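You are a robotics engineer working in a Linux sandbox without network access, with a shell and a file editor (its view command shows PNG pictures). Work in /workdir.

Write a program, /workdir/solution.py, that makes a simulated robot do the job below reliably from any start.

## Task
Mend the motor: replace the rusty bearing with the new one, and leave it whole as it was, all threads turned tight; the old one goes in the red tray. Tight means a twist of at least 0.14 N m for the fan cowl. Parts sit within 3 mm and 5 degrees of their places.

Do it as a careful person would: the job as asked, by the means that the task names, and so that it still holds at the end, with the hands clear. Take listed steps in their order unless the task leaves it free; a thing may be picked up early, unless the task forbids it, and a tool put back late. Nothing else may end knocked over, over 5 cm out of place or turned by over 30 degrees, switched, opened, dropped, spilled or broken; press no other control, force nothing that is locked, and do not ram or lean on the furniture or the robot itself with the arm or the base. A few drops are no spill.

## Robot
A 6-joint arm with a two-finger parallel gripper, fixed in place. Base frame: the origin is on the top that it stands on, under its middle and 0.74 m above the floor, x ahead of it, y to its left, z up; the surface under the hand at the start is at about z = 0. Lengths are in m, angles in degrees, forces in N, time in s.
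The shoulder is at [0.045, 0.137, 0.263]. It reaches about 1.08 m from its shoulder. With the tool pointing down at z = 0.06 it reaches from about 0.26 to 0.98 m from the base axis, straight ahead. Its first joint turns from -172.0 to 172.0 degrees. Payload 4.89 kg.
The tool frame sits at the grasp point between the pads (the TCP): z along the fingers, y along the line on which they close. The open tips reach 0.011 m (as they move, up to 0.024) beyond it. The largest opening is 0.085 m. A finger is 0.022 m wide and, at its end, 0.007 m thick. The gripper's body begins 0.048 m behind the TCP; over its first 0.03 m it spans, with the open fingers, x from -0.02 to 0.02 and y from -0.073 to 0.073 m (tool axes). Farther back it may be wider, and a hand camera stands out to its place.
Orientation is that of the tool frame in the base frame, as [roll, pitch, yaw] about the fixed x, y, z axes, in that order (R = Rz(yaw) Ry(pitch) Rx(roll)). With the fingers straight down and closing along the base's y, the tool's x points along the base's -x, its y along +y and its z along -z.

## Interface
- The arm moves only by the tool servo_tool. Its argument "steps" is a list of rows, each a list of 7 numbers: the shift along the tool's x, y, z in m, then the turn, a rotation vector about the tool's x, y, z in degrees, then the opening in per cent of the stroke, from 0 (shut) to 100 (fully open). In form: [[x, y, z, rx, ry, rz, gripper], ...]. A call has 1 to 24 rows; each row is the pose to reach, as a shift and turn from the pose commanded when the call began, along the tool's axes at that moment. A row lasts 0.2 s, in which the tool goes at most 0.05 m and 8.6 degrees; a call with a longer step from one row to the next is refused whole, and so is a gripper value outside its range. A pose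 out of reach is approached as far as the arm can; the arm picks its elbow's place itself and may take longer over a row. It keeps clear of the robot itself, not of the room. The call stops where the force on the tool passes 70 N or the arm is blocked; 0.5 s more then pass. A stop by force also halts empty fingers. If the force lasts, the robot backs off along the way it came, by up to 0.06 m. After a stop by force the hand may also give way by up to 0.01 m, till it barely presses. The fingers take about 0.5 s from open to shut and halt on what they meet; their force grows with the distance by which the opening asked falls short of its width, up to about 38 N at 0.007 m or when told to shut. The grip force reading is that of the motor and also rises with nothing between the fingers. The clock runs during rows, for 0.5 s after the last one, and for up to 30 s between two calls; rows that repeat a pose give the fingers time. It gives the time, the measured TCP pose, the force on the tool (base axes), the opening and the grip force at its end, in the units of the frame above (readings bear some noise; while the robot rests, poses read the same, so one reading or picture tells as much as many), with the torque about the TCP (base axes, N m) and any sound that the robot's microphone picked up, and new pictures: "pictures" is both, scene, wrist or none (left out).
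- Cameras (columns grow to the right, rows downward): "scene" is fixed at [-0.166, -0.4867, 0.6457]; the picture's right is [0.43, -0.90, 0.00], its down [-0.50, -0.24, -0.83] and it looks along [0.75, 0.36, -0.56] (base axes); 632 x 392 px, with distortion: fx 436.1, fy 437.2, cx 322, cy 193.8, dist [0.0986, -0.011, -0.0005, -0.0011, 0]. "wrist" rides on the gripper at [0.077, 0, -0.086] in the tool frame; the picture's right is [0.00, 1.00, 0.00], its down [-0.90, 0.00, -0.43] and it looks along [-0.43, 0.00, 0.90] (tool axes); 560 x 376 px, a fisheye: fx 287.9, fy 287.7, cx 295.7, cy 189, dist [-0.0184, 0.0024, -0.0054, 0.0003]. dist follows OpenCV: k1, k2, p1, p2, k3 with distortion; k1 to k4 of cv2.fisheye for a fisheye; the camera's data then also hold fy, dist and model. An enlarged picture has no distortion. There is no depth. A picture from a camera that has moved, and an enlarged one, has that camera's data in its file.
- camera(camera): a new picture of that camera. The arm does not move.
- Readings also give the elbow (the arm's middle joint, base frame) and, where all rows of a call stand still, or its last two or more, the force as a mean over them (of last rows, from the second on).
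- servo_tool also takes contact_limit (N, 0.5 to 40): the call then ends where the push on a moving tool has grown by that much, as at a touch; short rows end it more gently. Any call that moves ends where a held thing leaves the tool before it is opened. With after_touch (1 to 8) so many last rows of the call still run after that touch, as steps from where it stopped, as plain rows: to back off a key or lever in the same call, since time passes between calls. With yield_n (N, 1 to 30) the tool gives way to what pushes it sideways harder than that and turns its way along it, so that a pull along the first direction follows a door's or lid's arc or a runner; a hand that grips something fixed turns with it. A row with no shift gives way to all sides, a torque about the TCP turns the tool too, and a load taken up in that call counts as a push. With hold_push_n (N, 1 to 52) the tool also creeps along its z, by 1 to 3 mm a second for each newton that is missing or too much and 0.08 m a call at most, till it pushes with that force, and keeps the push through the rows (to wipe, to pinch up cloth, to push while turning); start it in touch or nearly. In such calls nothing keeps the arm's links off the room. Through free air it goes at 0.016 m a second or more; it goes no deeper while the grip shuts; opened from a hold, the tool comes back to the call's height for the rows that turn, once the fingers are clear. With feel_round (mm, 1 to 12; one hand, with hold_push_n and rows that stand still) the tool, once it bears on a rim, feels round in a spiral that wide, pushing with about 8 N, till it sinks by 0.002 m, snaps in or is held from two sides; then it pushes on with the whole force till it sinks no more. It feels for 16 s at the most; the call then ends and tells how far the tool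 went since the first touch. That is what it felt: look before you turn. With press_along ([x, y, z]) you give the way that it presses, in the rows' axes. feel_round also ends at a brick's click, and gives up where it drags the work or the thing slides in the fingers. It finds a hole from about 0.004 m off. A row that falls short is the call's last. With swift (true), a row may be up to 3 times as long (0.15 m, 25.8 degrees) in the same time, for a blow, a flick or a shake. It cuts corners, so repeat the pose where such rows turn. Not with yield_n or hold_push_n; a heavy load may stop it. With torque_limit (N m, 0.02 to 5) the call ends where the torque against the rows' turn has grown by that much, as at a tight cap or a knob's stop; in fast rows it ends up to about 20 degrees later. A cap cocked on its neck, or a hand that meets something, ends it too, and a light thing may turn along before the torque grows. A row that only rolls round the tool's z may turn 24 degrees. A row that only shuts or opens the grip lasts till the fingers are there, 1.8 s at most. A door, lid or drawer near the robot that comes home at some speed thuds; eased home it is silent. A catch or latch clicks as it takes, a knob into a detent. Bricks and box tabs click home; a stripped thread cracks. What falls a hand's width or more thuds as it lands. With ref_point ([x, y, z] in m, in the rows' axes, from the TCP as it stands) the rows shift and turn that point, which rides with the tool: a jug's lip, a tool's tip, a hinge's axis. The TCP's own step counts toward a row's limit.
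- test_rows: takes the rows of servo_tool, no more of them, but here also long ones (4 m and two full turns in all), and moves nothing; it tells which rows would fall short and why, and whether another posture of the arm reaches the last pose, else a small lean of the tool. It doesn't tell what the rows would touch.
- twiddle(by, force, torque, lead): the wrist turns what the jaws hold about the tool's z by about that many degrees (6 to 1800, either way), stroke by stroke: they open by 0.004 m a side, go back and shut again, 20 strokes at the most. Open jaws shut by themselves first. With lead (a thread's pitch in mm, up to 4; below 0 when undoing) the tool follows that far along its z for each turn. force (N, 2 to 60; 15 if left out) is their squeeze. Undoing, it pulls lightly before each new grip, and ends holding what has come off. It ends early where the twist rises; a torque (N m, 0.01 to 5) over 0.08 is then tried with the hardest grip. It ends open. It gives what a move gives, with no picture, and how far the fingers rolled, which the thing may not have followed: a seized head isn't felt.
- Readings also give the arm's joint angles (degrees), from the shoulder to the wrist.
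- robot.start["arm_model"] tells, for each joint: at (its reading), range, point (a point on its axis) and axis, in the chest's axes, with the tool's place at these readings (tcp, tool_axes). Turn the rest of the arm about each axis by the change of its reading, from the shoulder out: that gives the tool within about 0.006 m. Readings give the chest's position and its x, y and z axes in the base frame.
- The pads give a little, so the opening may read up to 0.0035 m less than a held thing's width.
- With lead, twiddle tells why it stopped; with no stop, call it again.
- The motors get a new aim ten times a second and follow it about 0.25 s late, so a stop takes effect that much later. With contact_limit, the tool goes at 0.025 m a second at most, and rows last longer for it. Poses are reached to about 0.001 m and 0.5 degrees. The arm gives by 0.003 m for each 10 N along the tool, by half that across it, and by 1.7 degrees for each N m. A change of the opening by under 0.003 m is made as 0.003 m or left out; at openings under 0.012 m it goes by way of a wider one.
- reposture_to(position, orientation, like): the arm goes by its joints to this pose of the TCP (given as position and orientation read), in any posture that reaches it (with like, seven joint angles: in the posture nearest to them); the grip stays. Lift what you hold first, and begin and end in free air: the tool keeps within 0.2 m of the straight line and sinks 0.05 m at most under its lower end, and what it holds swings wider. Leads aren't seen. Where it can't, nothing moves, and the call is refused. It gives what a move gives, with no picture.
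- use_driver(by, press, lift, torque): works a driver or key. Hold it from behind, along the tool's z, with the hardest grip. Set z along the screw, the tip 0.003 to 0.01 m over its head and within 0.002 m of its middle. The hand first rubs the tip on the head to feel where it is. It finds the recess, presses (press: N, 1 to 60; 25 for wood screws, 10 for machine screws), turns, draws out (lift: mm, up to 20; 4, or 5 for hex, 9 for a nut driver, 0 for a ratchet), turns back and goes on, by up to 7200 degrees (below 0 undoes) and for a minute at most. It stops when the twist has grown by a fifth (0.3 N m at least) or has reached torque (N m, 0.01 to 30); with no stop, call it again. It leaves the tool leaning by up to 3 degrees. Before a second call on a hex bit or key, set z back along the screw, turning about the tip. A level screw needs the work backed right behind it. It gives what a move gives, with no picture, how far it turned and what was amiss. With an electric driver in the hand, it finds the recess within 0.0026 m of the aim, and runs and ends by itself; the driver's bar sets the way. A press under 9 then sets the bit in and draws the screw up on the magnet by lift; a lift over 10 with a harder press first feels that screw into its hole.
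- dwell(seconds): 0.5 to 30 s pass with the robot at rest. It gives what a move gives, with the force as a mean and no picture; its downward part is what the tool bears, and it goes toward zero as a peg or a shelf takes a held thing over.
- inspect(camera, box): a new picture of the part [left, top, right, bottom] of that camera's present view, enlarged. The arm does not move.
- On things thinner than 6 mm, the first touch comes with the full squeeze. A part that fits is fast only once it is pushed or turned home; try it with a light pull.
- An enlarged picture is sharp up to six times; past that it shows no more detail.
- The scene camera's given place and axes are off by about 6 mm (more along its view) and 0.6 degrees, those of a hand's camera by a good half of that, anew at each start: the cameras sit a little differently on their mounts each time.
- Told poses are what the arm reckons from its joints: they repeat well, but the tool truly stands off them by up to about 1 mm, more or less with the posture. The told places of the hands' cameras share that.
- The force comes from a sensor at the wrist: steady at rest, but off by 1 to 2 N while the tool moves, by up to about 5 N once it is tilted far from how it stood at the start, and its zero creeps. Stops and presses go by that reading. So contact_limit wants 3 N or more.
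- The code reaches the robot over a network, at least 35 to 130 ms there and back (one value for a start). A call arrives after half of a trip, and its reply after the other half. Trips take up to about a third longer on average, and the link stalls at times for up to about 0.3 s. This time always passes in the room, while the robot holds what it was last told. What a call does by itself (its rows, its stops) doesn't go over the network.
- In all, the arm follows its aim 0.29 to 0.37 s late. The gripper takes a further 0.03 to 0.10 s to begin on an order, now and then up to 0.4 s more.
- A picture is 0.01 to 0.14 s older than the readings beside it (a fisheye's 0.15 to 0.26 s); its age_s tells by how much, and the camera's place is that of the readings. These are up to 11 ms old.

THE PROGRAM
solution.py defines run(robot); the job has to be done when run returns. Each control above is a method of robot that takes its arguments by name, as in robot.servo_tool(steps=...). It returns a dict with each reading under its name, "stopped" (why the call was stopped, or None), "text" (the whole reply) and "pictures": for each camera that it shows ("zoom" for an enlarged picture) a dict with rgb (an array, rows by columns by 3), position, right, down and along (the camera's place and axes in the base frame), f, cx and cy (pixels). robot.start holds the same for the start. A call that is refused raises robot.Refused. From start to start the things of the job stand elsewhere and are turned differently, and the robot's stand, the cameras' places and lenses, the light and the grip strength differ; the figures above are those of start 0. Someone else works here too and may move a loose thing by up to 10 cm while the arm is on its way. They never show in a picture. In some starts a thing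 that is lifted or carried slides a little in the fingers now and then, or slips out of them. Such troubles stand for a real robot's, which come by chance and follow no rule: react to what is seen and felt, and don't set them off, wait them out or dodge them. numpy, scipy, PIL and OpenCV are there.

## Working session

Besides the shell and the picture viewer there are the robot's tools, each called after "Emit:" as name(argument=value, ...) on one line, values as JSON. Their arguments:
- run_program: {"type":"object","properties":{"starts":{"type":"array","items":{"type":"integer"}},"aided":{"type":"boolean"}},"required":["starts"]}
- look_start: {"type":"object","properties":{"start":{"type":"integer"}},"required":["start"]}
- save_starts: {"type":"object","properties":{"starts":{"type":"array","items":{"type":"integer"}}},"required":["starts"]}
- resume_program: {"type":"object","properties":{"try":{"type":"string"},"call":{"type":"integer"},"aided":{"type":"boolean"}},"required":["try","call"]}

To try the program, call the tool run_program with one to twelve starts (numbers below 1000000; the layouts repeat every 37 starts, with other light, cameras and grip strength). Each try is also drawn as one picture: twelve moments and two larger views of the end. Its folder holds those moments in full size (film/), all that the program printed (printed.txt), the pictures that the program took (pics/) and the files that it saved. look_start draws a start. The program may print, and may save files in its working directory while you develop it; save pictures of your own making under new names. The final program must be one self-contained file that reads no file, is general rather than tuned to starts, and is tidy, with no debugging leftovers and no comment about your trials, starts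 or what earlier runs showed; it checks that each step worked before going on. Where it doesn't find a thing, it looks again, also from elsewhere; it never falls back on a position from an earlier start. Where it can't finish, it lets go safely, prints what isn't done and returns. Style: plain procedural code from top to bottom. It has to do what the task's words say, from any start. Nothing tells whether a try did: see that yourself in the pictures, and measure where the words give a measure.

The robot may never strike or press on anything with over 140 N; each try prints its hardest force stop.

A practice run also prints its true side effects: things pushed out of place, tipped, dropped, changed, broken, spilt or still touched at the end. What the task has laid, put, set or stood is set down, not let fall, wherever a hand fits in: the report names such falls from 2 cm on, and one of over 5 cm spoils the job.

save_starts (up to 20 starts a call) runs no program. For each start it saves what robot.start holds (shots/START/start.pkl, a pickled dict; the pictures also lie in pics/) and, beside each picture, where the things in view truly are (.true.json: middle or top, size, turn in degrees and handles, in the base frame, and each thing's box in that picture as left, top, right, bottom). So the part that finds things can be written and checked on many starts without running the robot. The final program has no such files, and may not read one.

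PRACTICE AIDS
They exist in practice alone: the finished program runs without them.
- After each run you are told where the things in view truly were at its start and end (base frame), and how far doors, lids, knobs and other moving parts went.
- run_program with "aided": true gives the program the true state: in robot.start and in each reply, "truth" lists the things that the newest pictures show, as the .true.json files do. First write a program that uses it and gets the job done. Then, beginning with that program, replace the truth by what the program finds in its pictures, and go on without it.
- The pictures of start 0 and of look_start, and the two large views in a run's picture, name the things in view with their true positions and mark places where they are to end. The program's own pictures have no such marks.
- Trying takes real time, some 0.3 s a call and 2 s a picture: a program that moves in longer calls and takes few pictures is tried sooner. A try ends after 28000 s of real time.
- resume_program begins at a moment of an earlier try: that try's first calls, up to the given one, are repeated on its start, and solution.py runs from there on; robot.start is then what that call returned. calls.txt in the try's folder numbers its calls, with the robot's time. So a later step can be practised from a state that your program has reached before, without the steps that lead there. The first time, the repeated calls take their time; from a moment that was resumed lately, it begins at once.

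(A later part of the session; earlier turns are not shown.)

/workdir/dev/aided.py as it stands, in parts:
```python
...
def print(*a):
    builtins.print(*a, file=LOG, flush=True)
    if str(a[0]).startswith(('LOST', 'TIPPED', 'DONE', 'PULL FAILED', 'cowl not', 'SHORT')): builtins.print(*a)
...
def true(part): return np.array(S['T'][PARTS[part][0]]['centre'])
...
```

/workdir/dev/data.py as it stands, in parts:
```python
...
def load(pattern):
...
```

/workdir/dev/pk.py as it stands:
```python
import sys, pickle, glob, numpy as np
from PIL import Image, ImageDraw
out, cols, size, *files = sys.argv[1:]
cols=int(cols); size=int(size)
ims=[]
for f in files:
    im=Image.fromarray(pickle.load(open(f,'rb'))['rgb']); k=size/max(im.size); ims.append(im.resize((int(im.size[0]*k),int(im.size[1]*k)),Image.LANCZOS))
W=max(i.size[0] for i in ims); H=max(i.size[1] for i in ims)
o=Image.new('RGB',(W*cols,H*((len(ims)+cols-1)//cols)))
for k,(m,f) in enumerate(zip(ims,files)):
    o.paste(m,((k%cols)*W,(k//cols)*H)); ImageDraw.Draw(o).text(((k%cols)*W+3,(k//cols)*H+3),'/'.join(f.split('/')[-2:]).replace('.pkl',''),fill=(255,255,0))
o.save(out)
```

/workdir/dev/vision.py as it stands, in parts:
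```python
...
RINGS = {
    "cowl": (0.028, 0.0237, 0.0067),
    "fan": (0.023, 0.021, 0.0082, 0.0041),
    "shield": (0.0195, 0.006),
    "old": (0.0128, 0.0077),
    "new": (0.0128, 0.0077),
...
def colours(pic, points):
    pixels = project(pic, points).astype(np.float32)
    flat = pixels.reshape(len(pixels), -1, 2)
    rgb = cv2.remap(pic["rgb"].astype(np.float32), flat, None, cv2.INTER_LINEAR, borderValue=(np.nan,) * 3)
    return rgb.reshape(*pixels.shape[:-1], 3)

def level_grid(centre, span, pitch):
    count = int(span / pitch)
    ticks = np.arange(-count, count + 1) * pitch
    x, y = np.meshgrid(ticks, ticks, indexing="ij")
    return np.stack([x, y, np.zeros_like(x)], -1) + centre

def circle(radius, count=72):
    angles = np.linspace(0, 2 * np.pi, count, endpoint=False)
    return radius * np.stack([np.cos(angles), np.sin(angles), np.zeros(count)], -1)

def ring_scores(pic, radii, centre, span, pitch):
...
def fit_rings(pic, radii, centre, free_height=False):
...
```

```bash
cd /workdir/dev; cat > t1.py <<'E'
from vision import *; from data import *
from scipy.signal import find_peaks
np.set_printoptions(linewidth=200,suppress=True)
for part in RINGS:
    acc=[];line=[]
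    for run,n,pt,p,top,tilt in load('01[12]_*/*_'+{'cowl':'cowl_look','fan':'fan_look','shield':'shield_look','old':'old_parked','new':'new_look'}[part]+'.pkl'):
        s,g=ring_scores(p,RINGS[part],top,0.008,0.0004); c=g.reshape(-1,3)[s.argmax()]
        c,tl,sh=fit_rings(p,RINGS[part],c)
        rs=np.arange(0.002,0.031,0.00005)
        prof=np.log(colours(p,c+circle(1.0,180)[:,None]*rs[None,:,None])+12)
        d=np.nanmedian(np.linalg.norm(prof[:,4:]-prof[:,:-4],axis=-1),0)
        acc.append(d)
        line.append(f"{run[9:]}:{s.max():.2f} {((c-top)*1000).round(1)[:2]} {tl:.1f} {sh:.2f}")
    m=np.mean(acc,0); k=find_peaks(m,prominence=0.02)[0]
    print(part,(rs[2:-2][k]*1000).round(2), m[k].round(2)); print('  ',' | '.join(line))
E
python t1.py
```

```text
cowl [ 6.65  7.15 11.5  13.35 13.75 17.6  19.8  23.65 28.15] [0.25 0.27 0.41 0.33 0.34 0.35 0.34 0.26 0.12]
   1:0.54 [-0.5 -2.3] 3.2 0.50 | 11:0.72 [-0.6 -6. ] 0.9 0.76 | 14:0.57 [-0.9 -5.5] 2.8 0.52 | 4:0.44 [-0.4  1.1] 1.8 0.40 | 12:0.70 [ 0.2 -1.3] 0.6 0.72 | 13:0.50 [-1.3  2. ] 3.7 0.41 | 15:0.72 [-2.1 -0.5] 0.9 0.75 | 2:0.69 [-3.  2.] 1.2 0.64 | 7:0.74 [-0.7 -0.5] 1.8 0.78 | 9:0.31 [-3.   2.9] 3.6 0.38
fan [ 4.05  8.25 20.25 20.7  21.15 22.3  22.8  23.35 23.7 ] [0.66 0.27 0.11 0.13 0.14 0.16 0.22 0.22 0.2 ]
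   1:0.66 [ 0.1 -2. ] 3.7 0.66 | 11:0.75 [-0.1 -5.4] 1.8 0.83 | 14:0.69 [-1.5 -4.3] 3.1 0.73 | 4:0.61 [-0.5 -0.3] 3.5 0.60 | 12:0.77 [-0.  -0.5] 1.1 0.84 | 13:0.70 [-0.6  2.3] 2.2 0.68 | 15:0.76 [-2. -1.] 1.8 0.81 | 2:0.77 [-2.7  1.6] 0.9 0.85 | 3:0.54 [ 0.5 -0.3] 4.3 0.54 | 7:0.78 [-0.6  0.5] 1.4 0.86 | 8:0.77 [3.9 0.3] 0.2 0.88 | 9:0.52 [-1.7  2.4] 5.1 0.47
shield [ 5.75 19.55] [0.69 0.17]
   1:0.77 [ 0.1 -2.4] 3.6 0.64 | 11:0.93 [-1.1 -6.5] 0.7 0.73 | 14:0.03 [ 2.3 -5.6] 5.6 0.17 | 14:0.83 [-1.9 -5.1] 1.7 0.67 | 4:0.72 [-0.4  0.2] 3.6 0.54 | 12:0.86 [ 0.7 -1. ] 1.2 0.79 | 13:0.73 [-1.7  2. ] 3.4 0.49 | 15:0.94 [-2.2 -0.4] 0.4 0.92 | 2:0.79 [-3.6  2. ] 2.3 0.59 | 2:0.81 [-3.1  1.4] 2.0 0.62 | 3:0.68 [ 0.9 -0.4] 3.8 0.51 | 6:0.74 [-2.1  3.1] 3.6 0.52 | 7:0.88 [ 0.  -0.6] 2.0 0.60 | 8:0.81 [3.4 1.3] 0.3 0.51 | 9:0.62 [-3.4  2.1] 6.2 0.47
old [ 4.9   5.85  7.6  12.15 12.35 14.7 ] [0.36 0.1  0.26 0.32 0.39 0.15]
   1:0.85 [ 0.2 -1.8] 0.5 0.99 | 11:0.84 [ 0.3 -7. ] 1.0 0.74 | 4:0.71 [ 0.2 -0.5] 2.8 0.50 | 12:0.81 [ 0.7 -0.1] 2.6 0.74 | 13:0.68 [-2.9  0.4] 5.5 0.62 | 15:0.84 [-1.3 -0.4] 3.3 0.48 | 2:0.79 [-2.8 -1.4] 5.9 0.49 | 3:0.57 [ 0.1 -0.3] 6.5 0.62 | 6:0.70 [-2.8 -1.9] 2.2 0.62 | 7:0.80 [-1.1  0.4] 2.5 0.47 | 8:0.75 [1.7 2.5] 3.4 0.78 | 9:0.58 [-2.   2.9] 7.6 0.48
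new [ 5.3   5.8   7.5  12.45 12.7  14.6 ] [0.15 0.38 0.54 0.51 0.42 0.15]
   1:0.91 [-0.1 -1.8] 0.3 0.99 | 11:0.97 [-0.1 -5.5] 1.2 0.98 | 14:0.92 [-2.  -4.9] 0.2 0.99 | 4:0.76 [-0.1  0.3] 5.6 0.57 | 12:0.93 [ 0.3 -0.9] 3.2 0.83 | 13:0.75 [-1.4  1.5] 5.6 0.58 | 15:0.96 [-1.8 -0.5] 1.8 0.99 | 2:0.89 [-2.9  1.6] 4.4 0.73 | 3:0.66 [-0.  0.] 9.7 0.52 | 6:0.82 [-1.8  3.7] 6.0 0.58 | 7:0.94 [-0.4  0.4] 4.0 0.72 | 8:0.84 [2.9 1.3] 4.0 0.72 | 9:0.73 [-2.5  3.7] 10.2 0.55
```

```bash
cd /workdir/dev; cat > t2.py <<'E'
from vision import *; from data import *
from scipy.signal import find_peaks
import collections
np.set_printoptions(linewidth=200,suppress=True)
RINGS.update(cowl=(0.028,0.0237,0.0069),shield=(0.0195,0.00575),old=(0.0123,0.0076),new=(0.01255,0.0075))
def locate(p,part,top,levels=(-0.005,0,0.005)):
    best=None
    for dz in levels:
        s,g=ring_scores(p,RINGS[part],top+[0,0,dz],0.012,0.0004)
        if best is None or s.max()>best[0]: best=(s.max(),g.reshape(-1,3)[s.argmax()])
    return best[0],*fit_rings(p,RINGS[part],best[1],True)
def R(p): return Rotation.from_euler('xyz',p['ori'],degrees=True)
cal=collections.defaultdict(list)
for run,n,pt,p,top,tilt in load('01[12]_*/*_cal.pkl'):
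    s,c,tl,sh=locate(p,'cowl',top); cal[run].append((c,R(p).as_matrix(),top,s,tl,sh))
D={}
for run,obs in cal.items():
    A=np.vstack([np.hstack([-r,np.eye(3)[:,:2]]) for c,r,*_ in obs]); b=np.concatenate([c-[0,0,0.144] for c,*_ in obs])
    x=np.linalg.lstsq(A,b,rcond=None)[0]; D[run]=x[:3]
    print(run,'delta',(x[:3]*1000).round(1),'m err',((x[3:]-obs[0][2][:2])*1000).round(1),'res',(np.abs(A@x-b).max()*1000).round(2),[(round(float(o[3]),2),round(float(o[4]),1),round(float(o[5]),2)) for o in obs])
pickle.dump(D,open('delta.pkl','wb'))
for part,pat in (('cowl','cal'),('cowl','cowl_look'),('fan','fan_look'),('shield','shield_look'),('old','old_parked'),('new','new_look')):
    acc=[];line=[]
    for run,n,pt,p,top,tilt in load('01[12]_*/*_'+pat+'.pkl'):
        p['position']=p['position']+R(p).apply(D[run])
        s,c,tl,sh=locate(p,part,top)
        rs=np.arange(0.002,0.031,0.00005)
        prof=np.log(colours(p,c+circle(1.0,180)[:,None]*rs[None,:,None])+12)
        d=np.nanmedian(np.linalg.norm(prof[:,4:]-prof[:,:-4],axis=-1),0)
        acc.append(d)
        line.append([s,*((c-top)*1000),tl,sh])
    m=np.mean(acc,0); k=find_peaks(m,prominence=0.02)[0]
    print(pat,(rs[2:-2][k]*1000).round(2), m[k].round(2)); line=np.array(line); print('   med',np.median(line,0).round(2),'min',line.min(0).round(2),'max',line.max(0).round(2))
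E
python t2.py
```

```text
011_start1 delta [-0.5  1.8  3.5] m err [0.1 0.3] res 0.3 [(0.5, 0.5, 0.74), (0.48, 0.5, 0.77), (0.47, 1.1, 0.71)]
011_start11 delta [3.8 4.5 2.2] m err [-0.6  0.5] res 0.23 [(0.47, 1.4, 0.8), (0.48, 1.0, 0.75), (0.41, 0.0, 0.71)]
011_start14 delta [2.5 1.8 4.1] m err [0.1 0. ] res 0.27 [(0.49, 0.3, 0.77), (0.54, 0.3, 0.77), (0.51, 0.6, 0.66)]
011_start4 delta [ 2.6  0.5 -4.8] m err [0.1 0.1] res 0.44 [(0.57, 0.6, 0.75), (0.62, 0.5, 0.73), (0.55, 0.4, 0.76)]
012_start10 delta [ 3.   1.3 -3.5] m err [0.3 0.9] res 0.14 [(0.5, 0.5, 0.72), (0.48, 0.2, 0.78), (0.51, 0.2, 0.76)]
012_start12 delta [0.1 0.6 0.9] m err [-0.3 -0. ] res 0.17 [(0.54, 0.3, 0.74), (0.51, 0.4, 0.7), (0.53, 0.9, 0.69)]
012_start13 delta [-0.5 -2.  -2.3] m err [-0.6 -0.7] res 0.27 [(0.45, 0.4, 0.78), (0.46, 0.6, 0.75), (0.5, 1.0, 0.73)]
012_start14 delta [2.6 1.8 4. ] m err [0.1 0.1] res 0.31 [(0.49, 0.2, 0.77), (0.51, 0.2, 0.77), (0.54, 0.4, 0.72)]
012_start15 delta [-1.7  1.4  2. ] m err [-0.2 -0.3] res 0.32 [(0.52, 1.0, 0.79), (0.53, 1.0, 0.74), (0.48, 0.4, 0.74)]
012_start2 delta [-3.3  0.3 -1. ] m err [0.2 0.2] res 0.1 [(0.5, 0.5, 0.7), (0.52, 0.5, 0.65), (0.54, 0.7, 0.7)]
012_start3 delta [ 2.4 -0.6 -4.7] m err [ 0.5 -0.1] res 0.37 [(0.54, 0.8, 0.74), (0.52, 0.2, 0.73), (0.51, 0.4, 0.66)]
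012_start6 delta [-2.5  0.6 -2.9] m err [0.1 0.2] res 0.1 [(0.48, 0.8, 0.75), (0.48, 0.8, 0.73), (0.52, 1.2, 0.71)]
012_start7 delta [ 1.1  0.3 -0.5] m err [0.  0.3] res 0.34 [(0.6, 0.4, 0.7), (0.62, 0.6, 0.75), (0.5, 0.7, 0.74)]
012_start8 delta [ 1.6 -2.  -0.2] m err [1.1 0.9] res 0.32 [(0.51, 0.9, 0.73), (0.49, 0.4, 0.76), (0.53, 1.2, 0.74)]
012_start9 delta [ 0.9  0.  -6.7] m err [-0.5  1.2] res 0.3 [(0.47, 0.5, 0.75), (0.46, 0.3, 0.78), (0.48, 0.5, 0.72)]
cal [ 6.55 11.65 13.5  17.6  19.55 23.6  28.  ] [0.19 0.26 0.31 0.31 0.39 0.31 0.25]
   med [ 0.53  0.06  0.23 -0.04  0.52  0.74] min [ 0.49 -0.64 -0.77 -0.28  0.07  0.66] max [0.63 1.13 1.27 0.42 1.4  0.8 ]
cowl_look [ 6.6   7.15 11.45 13.65 17.5  19.65 23.55 28.05] [0.26 0.41 0.7  0.72 0.69 0.78 0.63 0.28]
   med [ 0.68 -0.13 -0.13 -0.82  0.22  0.78] min [ 0.63 -0.66 -1.2  -1.92  0.12  0.73] max [ 0.71  0.51  1.22 -0.14  0.76  0.81]
fan_look [ 4.05  8.25 20.95 23.05] [0.83 0.49 0.43 0.89]
   med [ 0.78 -0.17  0.2   0.09  0.28  0.88] min [ 0.75 -0.69 -0.8  -1.09  0.11  0.83] max [0.79 1.35 1.54 0.69 0.74 0.91]
shield_look [ 4.7   5.75 19.55 19.8 ] [0.1  1.18 0.3  0.34]
   med [ 0.83  0.16 -0.62 -2.1   1.29  0.94] min [  0.04 -10.89 -10.47  -3.16   0.76   0.21] max [0.92 1.76 0.8  8.61 5.62 0.98]
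old_parked [ 4.95  5.7   7.65 12.   12.25 14.1  14.85] [0.51 0.08 0.33 0.59 0.68 0.1  0.24]
   med [ 0.81 -0.57  0.79  1.89  1.61  0.72] min [ 0.79 -1.6  -1.44 -0.87  0.1   0.57] max [0.85 0.54 1.72 3.37 3.1  1.  ]
new_look [ 5.    5.75  7.55  7.7  12.15 12.45 14.45 15.1 ] [0.2  0.61 0.75 0.66 0.41 1.1  0.33 0.07]
   med [ 0.95 -0.08 -0.01 -0.89  0.37  0.94] min [ 0.86 -0.94 -1.45 -1.71  0.14  0.84] max [ 0.97  0.98  1.66 -0.36  0.75  1.  ]
```

```bash
cd /workdir/dev; cat > t3.py <<'E'
from vision import *; from data import *
import sys
np.set_printoptions(linewidth=200,suppress=True)
D=pickle.load(open('delta.pkl','rb'))
def R(p): return Rotation.from_euler('xyz',p['ori'],degrees=True)
def locate(p,radii,top,levels=(-0.005,0,0.005)):
    best=None
    for dz in levels:
        s,g=ring_scores(p,radii,top+[0,0,dz],0.010,0.0004)
        if best is None or s.max()>best[0]: best=(s.max(),g.reshape(-1,3)[s.argmax()])
    return best[0],*fit_rings(p,radii,best[1],True)
def test(part,radii,states):
    print(part,radii)
    for st in states:
        line=[]
        for run,n,pt,p,top,tilt in load(f'01[12]_*/*_{st if st=="cal" else part+"_"+st}.pkl'):
            if np.linalg.norm(top[:2]-p['tcp'][:2])>0.02 or (run=='012_start10' and n=='old_pulled') or (run=='011_start14' and n=='shield_look' and len(line)==2): continue
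            p['position']=p['position']+R(p).apply(D[run])
            s,c,tl,sh=locate(p,np.array(radii)/1000,top)
            e=R(p).inv().apply(c-top)*1000
            line.append([s,e[0],e[1],-e[2],tl-tilt,sh])
        line=np.array(line); print(f'   {st:8s} med',np.median(line,0).round(2),'min',line.min(0).round(2),'max',line.max(0).round(2))
if __name__=='__main__':
    test('cowl',(28,23.6,19.6,17.55,13.55,11.55),('cal','look','inhand','pulled'))
    test('fan',(23.05,20.95,8.25,4.05),('seated','look','inhand','pulled','loose','home'))
    test('shield',(19.3,5.7),('seated','look','inhand','pulled','loose','home'))
    test('old',(14.9,12.35,7.7,5.0),('seated','parked','pulled'))
    test('new',(14.4,12.4,7.55,5.7),('look','inhand','loose','home'))
E
python t3.py
```

```text
cowl (28, 23.6, 19.6, 17.55, 13.55, 11.55)
   cal      med [0.54 0.13 0.   0.17 0.44 0.78] min [ 0.48 -1.27 -1.11 -0.37  0.04  0.74] max [0.62 1.35 1.31 0.78 1.25 0.86]
   look     med [ 0.75 -0.   -0.18 -0.66  0.22  0.9 ] min [ 0.72 -1.12 -1.13 -1.69  0.07  0.85] max [ 0.78  0.89  0.95 -0.11  0.76  0.93]
   inhand   med [ 0.72 -0.27  0.02 -0.    0.4   0.86] min [ 0.68 -0.9  -0.92 -0.33  0.12  0.83] max [0.73 1.05 1.   0.38 0.89 0.9 ]
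   pulled   med [ 0.73 -0.84  0.09 -0.28  0.57  0.86] min [ 0.63 -1.61 -1.15 -1.28 -0.64  0.82] max [0.75 0.12 1.37 0.06 0.95 0.9 ]
fan (23.05, 20.95, 8.25, 4.05)
   seated   med [0.63 0.32 0.17 0.44 0.27 0.75] min [ 0.59 -0.48 -1.08 -0.45  0.13  0.71] max [0.67 1.37 1.13 0.74 0.67 0.79]
   look     med [ 0.77  0.19 -0.01 -0.02  0.25  0.87] min [ 0.74 -1.01 -0.67 -1.15  0.11  0.81] max [0.78 0.89 1.38 0.61 0.71 0.91]
   inhand   med [ 0.7   0.15  0.13 -0.3   0.4   0.8 ] min [ 0.65 -0.89 -0.81 -0.75  0.08  0.75] max [0.74 1.01 1.48 0.12 0.68 0.82]
   pulled   med [ 0.69 -0.18  0.18 -0.13  0.38  0.81] min [ 0.65 -1.26 -0.45 -1.34 -0.43  0.74] max [0.74 0.97 1.07 0.41 0.71 0.83]
   loose    med [0.63 0.28 0.22 1.32 0.31 0.8 ] min [ 0.58 -0.74 -0.86  0.7   0.07  0.7 ] max [0.67 1.24 1.22 1.86 0.74 0.84]
   home     med [ 0.49  0.56 -0.04  0.88  0.25  0.66] min [ 0.43  0.15 -0.75  0.07  0.03  0.6 ] max [0.53 1.59 0.49 1.33 0.82 0.74]
shield (19.3, 5.7)
   seated   med [ 0.66  0.1   0.07 -0.07  1.51  0.84] min [ 0.6  -0.19 -0.93 -1.65  0.79  0.76] max [0.71 0.93 1.07 0.3  1.76 0.89]
   look     med [ 0.85 -0.11  0.12 -0.61  1.32  0.94] min [ 0.82 -1.18 -1.27 -1.62  0.79  0.9 ] max [0.93 1.11 1.44 0.31 1.85 0.98]
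   inhand   med [0.82 0.74 0.16 1.01 0.48 0.85] min [ 0.71 -0.4  -0.91  0.09  0.1   0.81] max [0.93 1.74 1.24 1.56 2.35 0.94]
   pulled   med [ 0.79  1.24 -0.03  0.77  0.21  0.85] min [ 0.61 -0.4  -0.8   0.18 -0.66  0.76] max [0.93 2.17 1.03 1.49 1.01 0.94]
   loose    med [0.68 0.29 0.09 0.6  1.27 0.87] min [ 0.61 -0.69 -0.89 -0.49  0.82  0.83] max [0.73 1.09 1.22 1.21 1.65 0.89]
   home     med [ 0.62  0.2  -0.04  0.45  1.08  0.82] min [ 0.57 -0.38 -0.73 -0.52  0.42  0.74] max [0.69 1.08 1.06 1.47 1.49 0.84]
old (14.9, 12.35, 7.7, 5.0)
   seated   med [0.53 1.03 0.17 1.64 1.34 0.71] min [ 0.5   0.36 -1.01  0.57  0.39  0.66] max [0.56 2.11 1.26 2.   2.34 0.73]
   parked   med [0.82 0.9  0.15 1.4  0.28 0.88] min [ 0.8  -0.37 -0.8   0.78  0.06  0.86] max [0.84 1.62 0.9  2.31 0.9  0.92]
   pulled   med [0.75 0.27 0.23 0.1  0.59 0.83] min [ 0.7  -0.88 -0.25 -0.66  0.24  0.74] max [0.77 2.06 1.01 0.61 1.2  0.89]
new (14.4, 12.4, 7.55, 5.7)
   look     med [ 0.83  0.18 -0.06 -0.2   0.41  0.94] min [ 0.72 -0.83 -1.52 -0.94  0.07  0.84] max [0.94 1.25 1.36 0.22 0.75 1.  ]
   inhand   med [ 0.84 -0.13  0.26  0.07  0.44  0.87] min [ 0.74 -1.24 -0.92 -0.59  0.12  0.81] max [0.91 1.26 0.74 0.6  1.41 0.96]
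   loose    med [0.76 0.33 0.12 0.73 0.13 0.75] min [ 0.71 -0.08 -1.06 -0.38 -0.72  0.68] max [0.82 1.15 1.75 2.01 0.94 0.84]
   home     med [0.58 0.42 0.14 1.28 0.24 0.64] min [ 0.55 -0.53 -0.99 -0.06 -0.5   0.6 ] max [0.6  1.12 0.85 2.37 1.29 0.7 ]
```

```bash
cd /workdir/dev; cat > t4.py <<'E'
from vision import *; from data import *
import time
np.set_printoptions(linewidth=200,suppress=True)
D=pickle.load(open('delta.pkl','rb'))
def R(p): return Rotation.from_euler('xyz',p['ori'],degrees=True)
RINGS={'cowl':(28,23.6,19.6,17.55,13.55,11.55),'fan':(23.05,20.95,8.25,4.05),'shield':(19.45,5.75),'old':(15,12.45,7.7,5.0),'new':(14.4,12.4,7.55,5.7)}
WIDE={'cowl':(28,23.6),'fan':(23,8.25,4.05),'shield':(19.45,5.75),'new':(12.4,7.55)}
for part,pat in (('new','high'),('cowl','high'),('new','new_over'),('shield','shield_over'),('fan','fan_over'),('cowl','cowl_over')):
  for radii in (RINGS[part],WIDE[part]):
    out=[]
    for f in sorted(glob.glob(f'/workdir/runs/01[12]_*/*_{pat}.pkl')):
        p=pickle.load(open(f,'rb')); run=f.split('/')[-2]
        if pat=='high' and '01_' not in f.split('/')[-1]: continue
        t=[x for x in p['truth'] if x['name']==NAMES[part][0]]
        if not t: continue
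        top=np.array([*t[0]['centre'][:2],t[0]['foot_top_z'][1]])
        p['position']=p['position']+R(p).apply(D[run])
        t0=time.time()
        s,g=ring_scores(p,np.array(radii)/1000,np.array([*p['tcp'][:2],top[2]]),0.3,0.001)
        near=np.linalg.norm(g-top,axis=-1)<0.006
        far=np.linalg.norm(g-top,axis=-1)>0.03
        out.append(f'{s[near].max():.2f}/{s[far].max():.2f}')
    print(part,pat,len(radii),' '.join(out),round(time.time()-t0,2))
E
python t4.py; cd ..; python dev/pk.py pics/m.png 3 560 runs/012_start{9,15,7}/01_high.pkl runs/012_start{9,15,7}/*_shield_over.pkl runs/012_start{9,15,7}/*_cowl_over.pkl
```

```text
new high 4 0.56/0.42 0.71/0.50 0.53/0.38 0.00/0.51 0.62/0.44 0.70/0.40 0.61/0.45 0.53/0.38 0.76/0.41 0.61/0.43 0.64/0.39 0.55/0.42 0.00/0.40 0.54/0.40 0.52/0.39 0.15
new high 2 0.59/0.49 0.84/0.62 0.59/0.45 0.00/0.47 0.76/0.50 0.70/0.44 0.66/0.51 0.59/0.45 0.85/0.52 0.60/0.48 0.64/0.46 0.61/0.43 0.00/0.42 0.63/0.41 0.62/0.45 0.14
cowl high 6 0.31/0.35 0.36/0.44 0.25/0.32 0.29/0.47 0.20/0.38 0.23/0.28 0.26/0.39 0.25/0.32 0.27/0.39 0.24/0.38 0.21/0.36 0.24/0.38 0.37/0.38 0.24/0.36 0.25/0.38 0.2
cowl high 2 0.56/0.38 0.55/0.48 0.45/0.42 0.58/0.44 0.48/0.44 0.52/0.37 0.52/0.45 0.45/0.42 0.57/0.47 0.55/0.41 0.45/0.39 0.49/0.42 0.56/0.30 0.50/0.44 0.49/0.47 0.17
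new new_over 4 0.82/0.43 0.84/0.40 0.82/0.42 0.84/0.32 0.82/0.41 0.79/0.43 0.84/0.43 0.76/0.43 0.80/0.40 0.76/0.43 0.85/0.44 0.78/0.42 0.76/0.41 0.14
new new_over 2 0.93/0.39 0.92/0.44 0.92/0.41 0.91/0.33 0.92/0.47 0.90/0.43 0.91/0.46 0.88/0.41 0.90/0.43 0.87/0.43 0.92/0.39 0.87/0.45 0.88/0.37 0.13
shield shield_over 2 0.91/0.47 0.93/0.64 0.90/0.50 0.92/0.60 0.93/0.60 0.92/0.52 0.91/0.54 0.91/0.57 0.90/0.31 0.88/0.50 0.91/0.59 0.90/0.53 0.94/0.58 0.91/0.55 0.91/0.57 0.14
shield shield_over 2 0.91/0.47 0.93/0.64 0.90/0.50 0.92/0.60 0.93/0.60 0.92/0.52 0.91/0.54 0.91/0.57 0.90/0.31 0.88/0.50 0.91/0.59 0.90/0.53 0.94/0.58 0.91/0.55 0.91/0.57 0.15
fan fan_over 4 0.80/0.40 0.78/0.44 0.80/0.40 0.77/0.46 0.77/0.39 0.81/0.36 0.78/0.44 0.77/0.44 0.78/0.40 0.81/0.45 0.78/0.41 0.79/0.38 0.15
fan fan_over 3 0.86/0.37 0.86/0.44 0.86/0.47 0.85/0.54 0.83/0.39 0.87/0.40 0.85/0.42 0.87/0.41 0.86/0.42 0.88/0.46 0.87/0.43 0.87/0.39 0.18
cowl cowl_over 6 0.59/0.30 0.64/0.27 0.62/0.29 0.67/0.29 0.64/0.29 0.59/0.31 0.67/0.27 0.62/0.26 0.65/0.28 0.58/0.28 0.18
cowl cowl_over 2 0.71/0.38 0.79/0.37 0.78/0.35 0.79/0.34 0.77/0.32 0.75/0.37 0.80/0.33 0.77/0.30 0.79/0.35 0.73/0.36 0.17
```

View /workdir/pics/m.png

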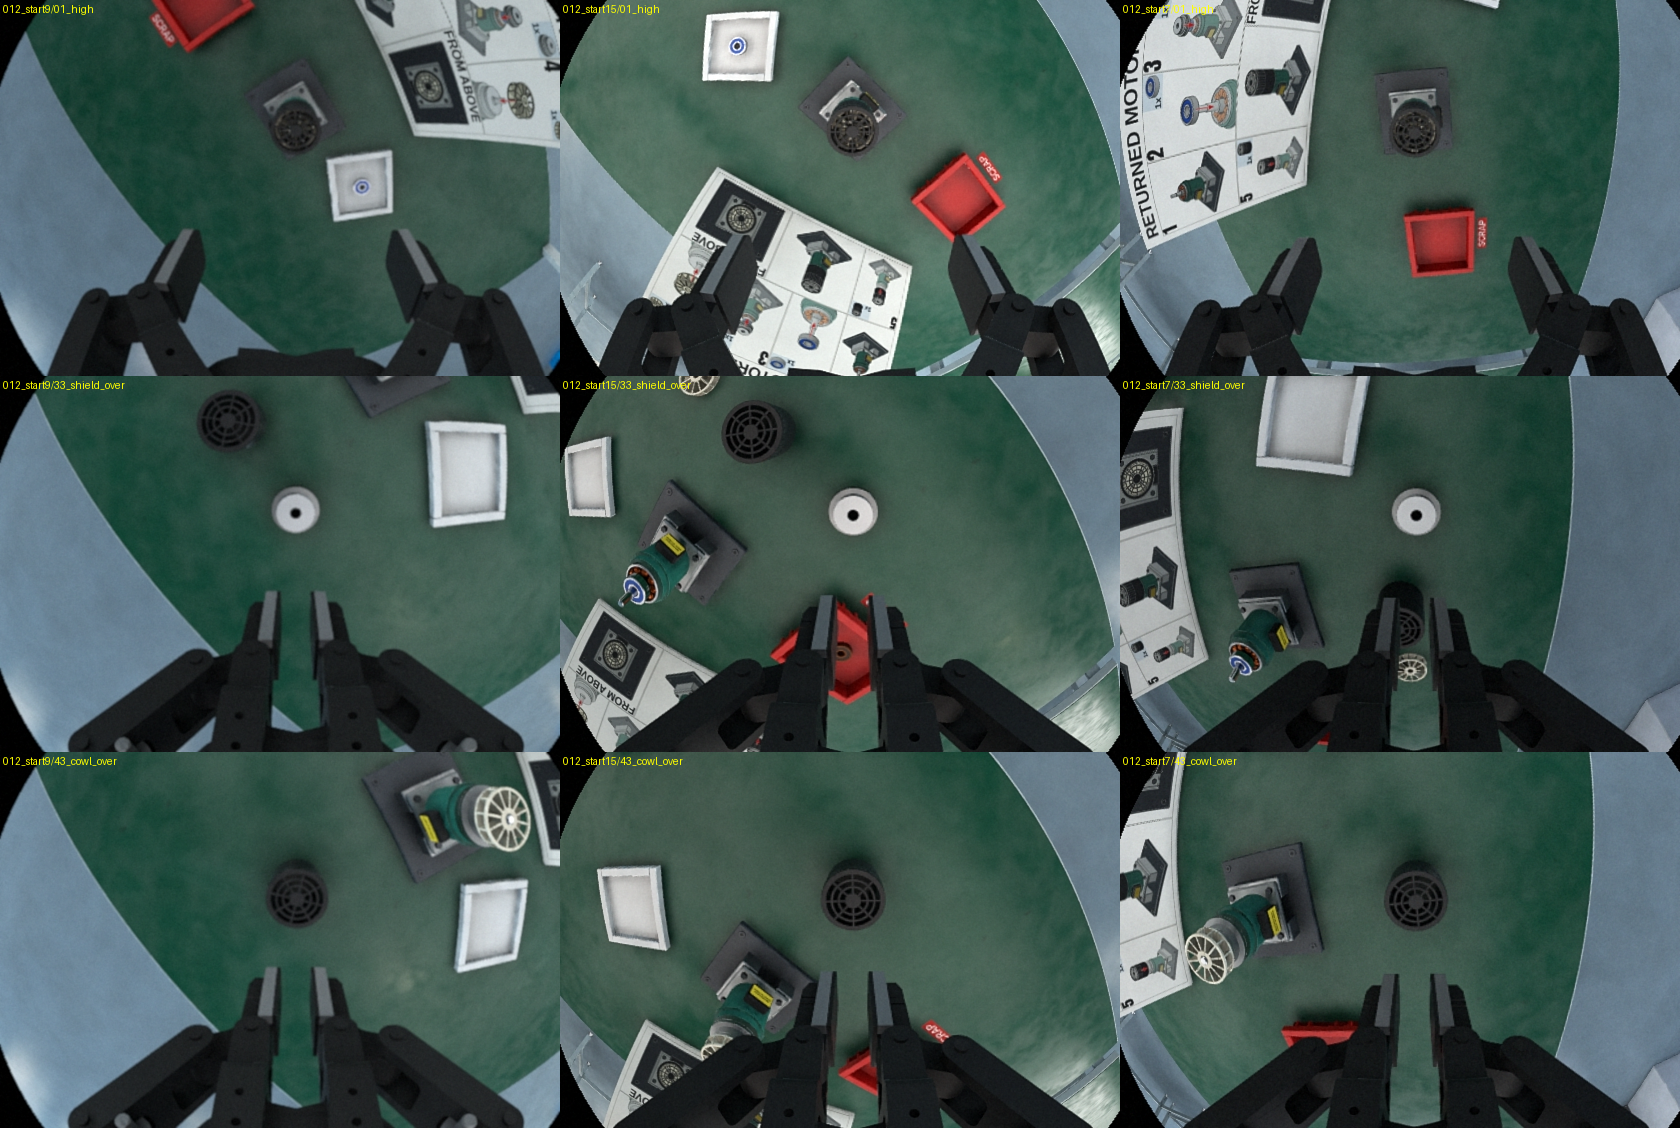

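```bash
cd /workdir/dev; cat > t5.py <<'E'
from vision import *
import pickle, json, glob, time, sys
from scipy import ndimage
from PIL import Image
np.set_printoptions(linewidth=200,suppress=True,precision=3)
def is_bench(rgb):
    r,g,b=np.moveaxis(rgb,-1,0)
    return (g>1.16*r+2)&(g>1.02*b)&(g>12)
def is_red(rgb):
    r,g,b=np.moveaxis(rgb,-1,0)
    return (r>1.7*np.maximum(g,b)+8)&(g<1.35*b+6)
def find_tray(pic, centre, span):
    pitch=0.002
    grid=level_grid([*centre,0.015],span,pitch)
    red=ndimage.binary_opening(ndimage.binary_fill_holes(is_red(colours(pic,grid))),iterations=10)
    labels,count=ndimage.label(red)
    areas=np.array([(labels==k+1).sum()*pitch**2 for k in range(count)])
    if not count: return None,areas
    k=np.abs(areas-0.02).argmin()
    return grid[labels==k+1].mean(0)[:2],areas
def motor_candidates(pic):
    grid=level_grid([0,0,0],0.85,0.005)
    grid=grid[(np.abs(np.linalg.norm(grid,axis=-1)-0.575)<0.275).any(1)]
    blur=dict(pic,rgb=cv2.GaussianBlur(pic['rgb'],(3,3),0.8))
    toward=pic['position']-grid; toward[...,2]=0; toward/=np.linalg.norm(toward,axis=-1,keepdims=True)
    across=np.cross([0,0,1],toward)
    def sample(spots): return np.stack([colours(blur,grid+a*toward+b*across+[0,0,z]) for a,b,z in spots])
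    cowl=sample([(0,b,z) for b in(-0.02,0,0.02) for z in (0.095,0.115,0.135)])
    plate=sample([(0.046*np.cos(t),0.046*np.sin(t),0.01) for t in np.radians([-90,-45,0,45,90])])
    bench=sample([(0.1*np.cos(t),0.1*np.sin(t),0) for t in np.radians(np.arange(-100,101,25))])
    beside=sample([(0,-0.04,0.12),(0,0.04,0.12),(-0.04,0,0.144)])
    level=np.median(pic['rgb'][is_bench(pic['rgb'].astype(float))][:,1])
    dark=lambda c:(c.max(-1)<0.75*level)&~is_bench(c)
    s=dark(cowl).mean(0)*2+((~is_bench(plate))&(plate.max(-1)<1.3*level)).mean(0)+is_bench(bench).mean(0)+(~dark(beside)).mean(0)
    s=ndimage.gaussian_filter(s,1)*(np.abs(np.linalg.norm(grid,axis=-1)-0.575)<0.275)
    out=[]
    for _ in range(3):
        p=grid.reshape(-1,3)[s.argmax()]; out.append((p[:2],s.max())); s=np.where(np.linalg.norm(grid-p,axis=-1)<0.08,0,s)
    return out
if __name__=='__main__':
  ims=[]
  for d in sorted(glob.glob('../shots/*'),key=lambda d:int(d.split('/')[-1])):
    s=pickle.load(open(d+'/start.pkl','rb')); pic=s['pictures']['scene']
    T={x['name']:x for x in json.load(open(d+'/pics/000_scene.true.json'))['things']}
    t0=time.time()
    c=motor_candidates(pic); m=np.array(T['fan cowl']['centre'][:2])
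    t,areas=find_tray(pic,c[0][0],0.45)
    print(d.split('/')[-1],((c[0][0]-m)*1000).round(),[round(float(x[1]),2) for x in c],None if t is None else ((t-T['red tray']['top'][:2])*1000).round(),areas,round(time.time()-t0,1))
    rgb=pic['rgb'].copy(); f=cv2.GaussianBlur(rgb,(3,3),0.8).astype(float); rgb[is_bench(f)]=(0,255,0); rgb[is_red(f)]=(255,0,255); ims.append(cv2.resize(rgb,(316,196)))
  Image.fromarray(np.vstack([np.hstack(ims[i:i+5]) for i in range(0,40,5)])).save('../pics/m.png')
E
python t5.py
```

```text
0 [25. 15.] [4.78, 3.17, 2.97] [14.  9.] [0.019] 0.7Traceback (most recent call last):
  File "/workdir/dev/t5.py", line 48, in <module>
    print(d.split('/')[-1],((c[0][0]-m)*1000).round(),[round(float(x[1]),2) for x in c],None if t is None else ((t-T['red tray']['top'][:2])*1000).round(),areas,round(time.time()-t0,1))
                                                                                                                   ~~~~~~~~~~~~~^^^^^^^
KeyError: 'top'
```

View /workdir/pics/m.png

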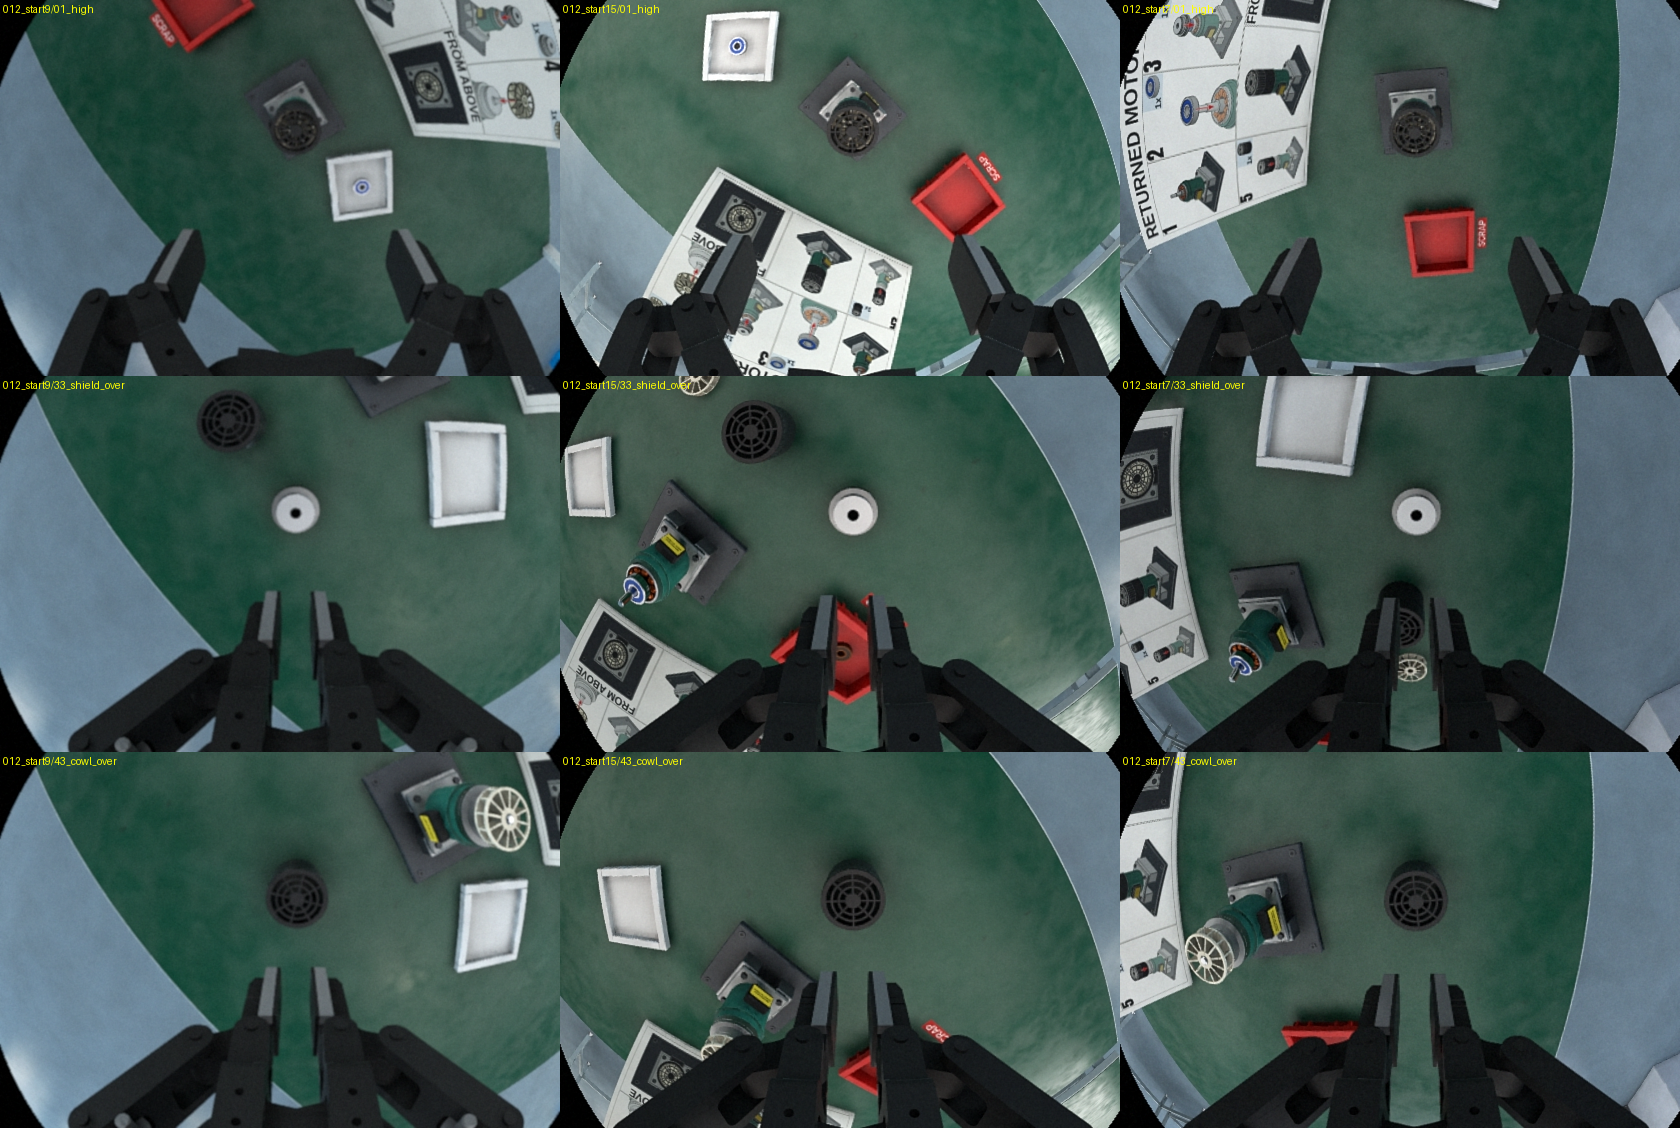

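```bash
cd /workdir/dev; sed -i "s/T\['red tray'\]\['top'\]\[:2\]/[x for x in T.values() if 'top' in x][0]['top'][:2]/" t5.py; python t5.py
```

```text
0 [25. 15.] [4.78, 3.17, 2.97] [14.  9.] [0.019] 0.7Traceback (most recent call last):
  File "/workdir/dev/t5.py", line 48, in <module>
    print(d.split('/')[-1],((c[0][0]-m)*1000).round(),[round(float(x[1]),2) for x in c],None if t is None else ((t-[x for x in T.values() if 'top' in x][0]['top'][:2])*1000).round(),areas,round(time.time()-t0,1))
                                                                                                                   ~~~~~~~~~~~~~~~~~~~~~~~~~~~~~~~~~~~~~^^^
IndexError: list index out of range
```

```bash
cd /workdir/dev; cat ../shots/1/pics/000_scene.true.json; echo; sed -i "s/\[x for x in T.values() if 'top' in x\]\[0\]\['top'\]\[:2\]/T['red tray'].get('top',T['red tray'].get('centre'))[:2]/" t5.py; python t5.py
```

```text
{"time_s": 0.0, "things": [{"name": "new bearing", "centre": [0.737, -0.341, 0.009], "size": [0.03, 0.03, 0.009], "yaw": -7.0, "tilt": 0, "foot_top_z": [0.004, 0.013], "box": [366, 326, 383, 344]}, {"name": "motor fan", "centre": [0.55, -0.215, 0.129], "size": [0.046, 0.046, 0.014], "yaw": 0.0, "tilt": 0, "foot_top_z": [0.122, 0.136], "box": [374, 188, 397, 205]}, {"name": "fan cowl", "centre": [0.55, -0.215, 0.116], "size": [0.056, 0.056, 0.056], "yaw": 0.0, "tilt": 0, "foot_top_z": [0.088, 0.144], "box": [369, 183, 401, 222]}, {"name": "red tray", "top": [0.31, -0.24, 0.004], "size": [0.116, 0.096], "yaw": 0.0}, {"name": "red tray", "centre": [0.31, -0.24, 0.015], "size": [0.14, 0.12, 0.03], "yaw": 0.0, "tilt": 0, "foot_top_z": [0.0, 0.03], "box": [283, 123, 354, 185]}, {"name": "leaflet", "centre": [0.54, -0.027, 0.133], "size": [0.42, 0.193, 0.265], "yaw":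 -5.0, "tilt": 0, "foot_top_z": [0.0, 0.265], "box": [369, 31, 594, 292]}, {"name": "white spares tray", "centre": [0.737, -0.341, 0.007], "size": [0.12, 0.11, 0.014], "yaw": -7.0, "tilt": 0, "foot_top_z": [0.0, 0.014], "box": [336, 295, 416, 380]}]}
0 [25. 15.] [4.78, 3.17, 2.97] [14.  9.] [0.019] 0.7
1 [15.  5.] [4.79, 3.6, 3.36] [14. 10.] [0.018] 0.5
2 [5. 0.] [4.57, 3.45, 3.42] [5. 0.] [0.019] 0.5
3 [ 0. 10.] [4.76, 3.68, 3.65] [ 5. 11.] [0.02] 0.5
4 [4. 1.] [4.88, 2.98, 2.95] [1. 0.] [0.021] 0.6
5 [-10. -10.] [4.7, 3.39, 3.32] [-11. -11.] [0.021] 0.4
6 [ 7. 15.] [4.67, 4.35, 4.0] [11. 12.] [0.021] 0.5
7 [-10.   0.] [4.8, 3.39, 3.28] [-12.  -5.] [0.02] 0.6
8 [-10.   5.] [4.74, 3.65, 3.62] [-5. -2.] [0.02] 0.5
9 [15. -5.] [4.82, 3.21, 2.87] [14. -8.] [0.018] 0.6
10 [0. 5.] [4.61, 3.95, 3.93] [4. 3.] [0.02] 0.5
11 [ 5. -5.] [4.83, 3.06, 2.9] [  3. -10.] [0.019] 0.4
12 [  0. -15.] [4.68, 3.23, 3.12] [15.  0.] [0.02] 0.5
13 [-5.  5.] [4.79, 4.11, 3.9] [1. 2.] [0.02] 0.4
14 [ 3. 20.] [4.82, 3.65, 3.65] [ 1. 13.] [0.022] 0.4
15 [-10.  -0.] [4.77, 3.58, 3.55] [-11.  -1.] [0.019] 0.5
16 [-5. -5.] [4.8, 4.1, 3.78] [-2. -4.] [0.018] 0.5
17 [  5. -15.] [4.65, 3.44, 3.07] [  4. -14.] [0.019] 0.4
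18 [12. 10.] [4.82, 3.56, 3.16] [9. 9.] [0.018] 0.6
19 [ 0. 10.] [4.82, 3.86, 3.7] [0. 9.] [0.02] 0.5
37 [ 0. 10.] [4.78, 4.02, 3.94] [2. 5.] [0.02] 0.5
38 [-25. -10.] [4.72, 3.3, 3.24] [-11.   1.] [0.018] 0.5
39 [-5.  5.] [4.81, 3.96, 3.74] [-11.   8.] [0.021] 0.5
40 [5. 0.] [4.74, 3.22, 2.99] [ 4. -5.] [0.017] 0.5
41 [ 0. 20.] [4.73, 3.33, 3.28] [ 3. 20.] [0.018] 0.4
42 [-10.  10.] [4.83, 3.44, 3.13] [-11.   6.] [0.02] 0.5
43 [  7. -30.] [4.68, 3.87, 3.82] [ -2. -17.] [0.021] 0.4
44 [  0. -15.] [4.8, 3.2, 3.19] [ -3. -18.] [0.02] 0.5
45 [15.  0.] [4.82, 3.29, 3.23] [16.  1.] [0.018] 0.5
46 [10. 15.] [4.85, 3.2, 2.97] [ 9. 15.] [0.019] 0.5
47 [ 0. -5.] [4.81, 3.52, 3.48] [ 6. -7.] [0.02] 0.4
48 [-20.  -5.] [4.79, 3.07, 2.86] [-13.  -6.] [0.019] 0.4
49 [ 0. 10.] [4.85, 3.28, 3.23] [1. 8.] [0.019] 0.5
50 [-10.  20.] [4.79, 4.04, 3.98] [-16.  25.] [0.022] 0.4
51 [-12.   5.] [4.87, 3.46, 3.41] [-13.  17.] [0.02] 0.3
52 [-15. -15.] [4.81, 3.42, 3.3] [-16. -23.] [0.018] 0.4
53 [20. 10.] [4.67, 3.22, 2.92] [12.  9.] [0.018] 0.4
54 [-15.   0.] [4.76, 3.59, 3.5] [-25.   1.] [0.02] 0.5
55 [  7. -10.] [4.84, 3.33, 2.98] [ 7. -9.] [0.018] 0.6
56 [ -5. -10.] [4.84, 3.93, 3.93] [-15.  -6.] [0.02] 0.5
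```

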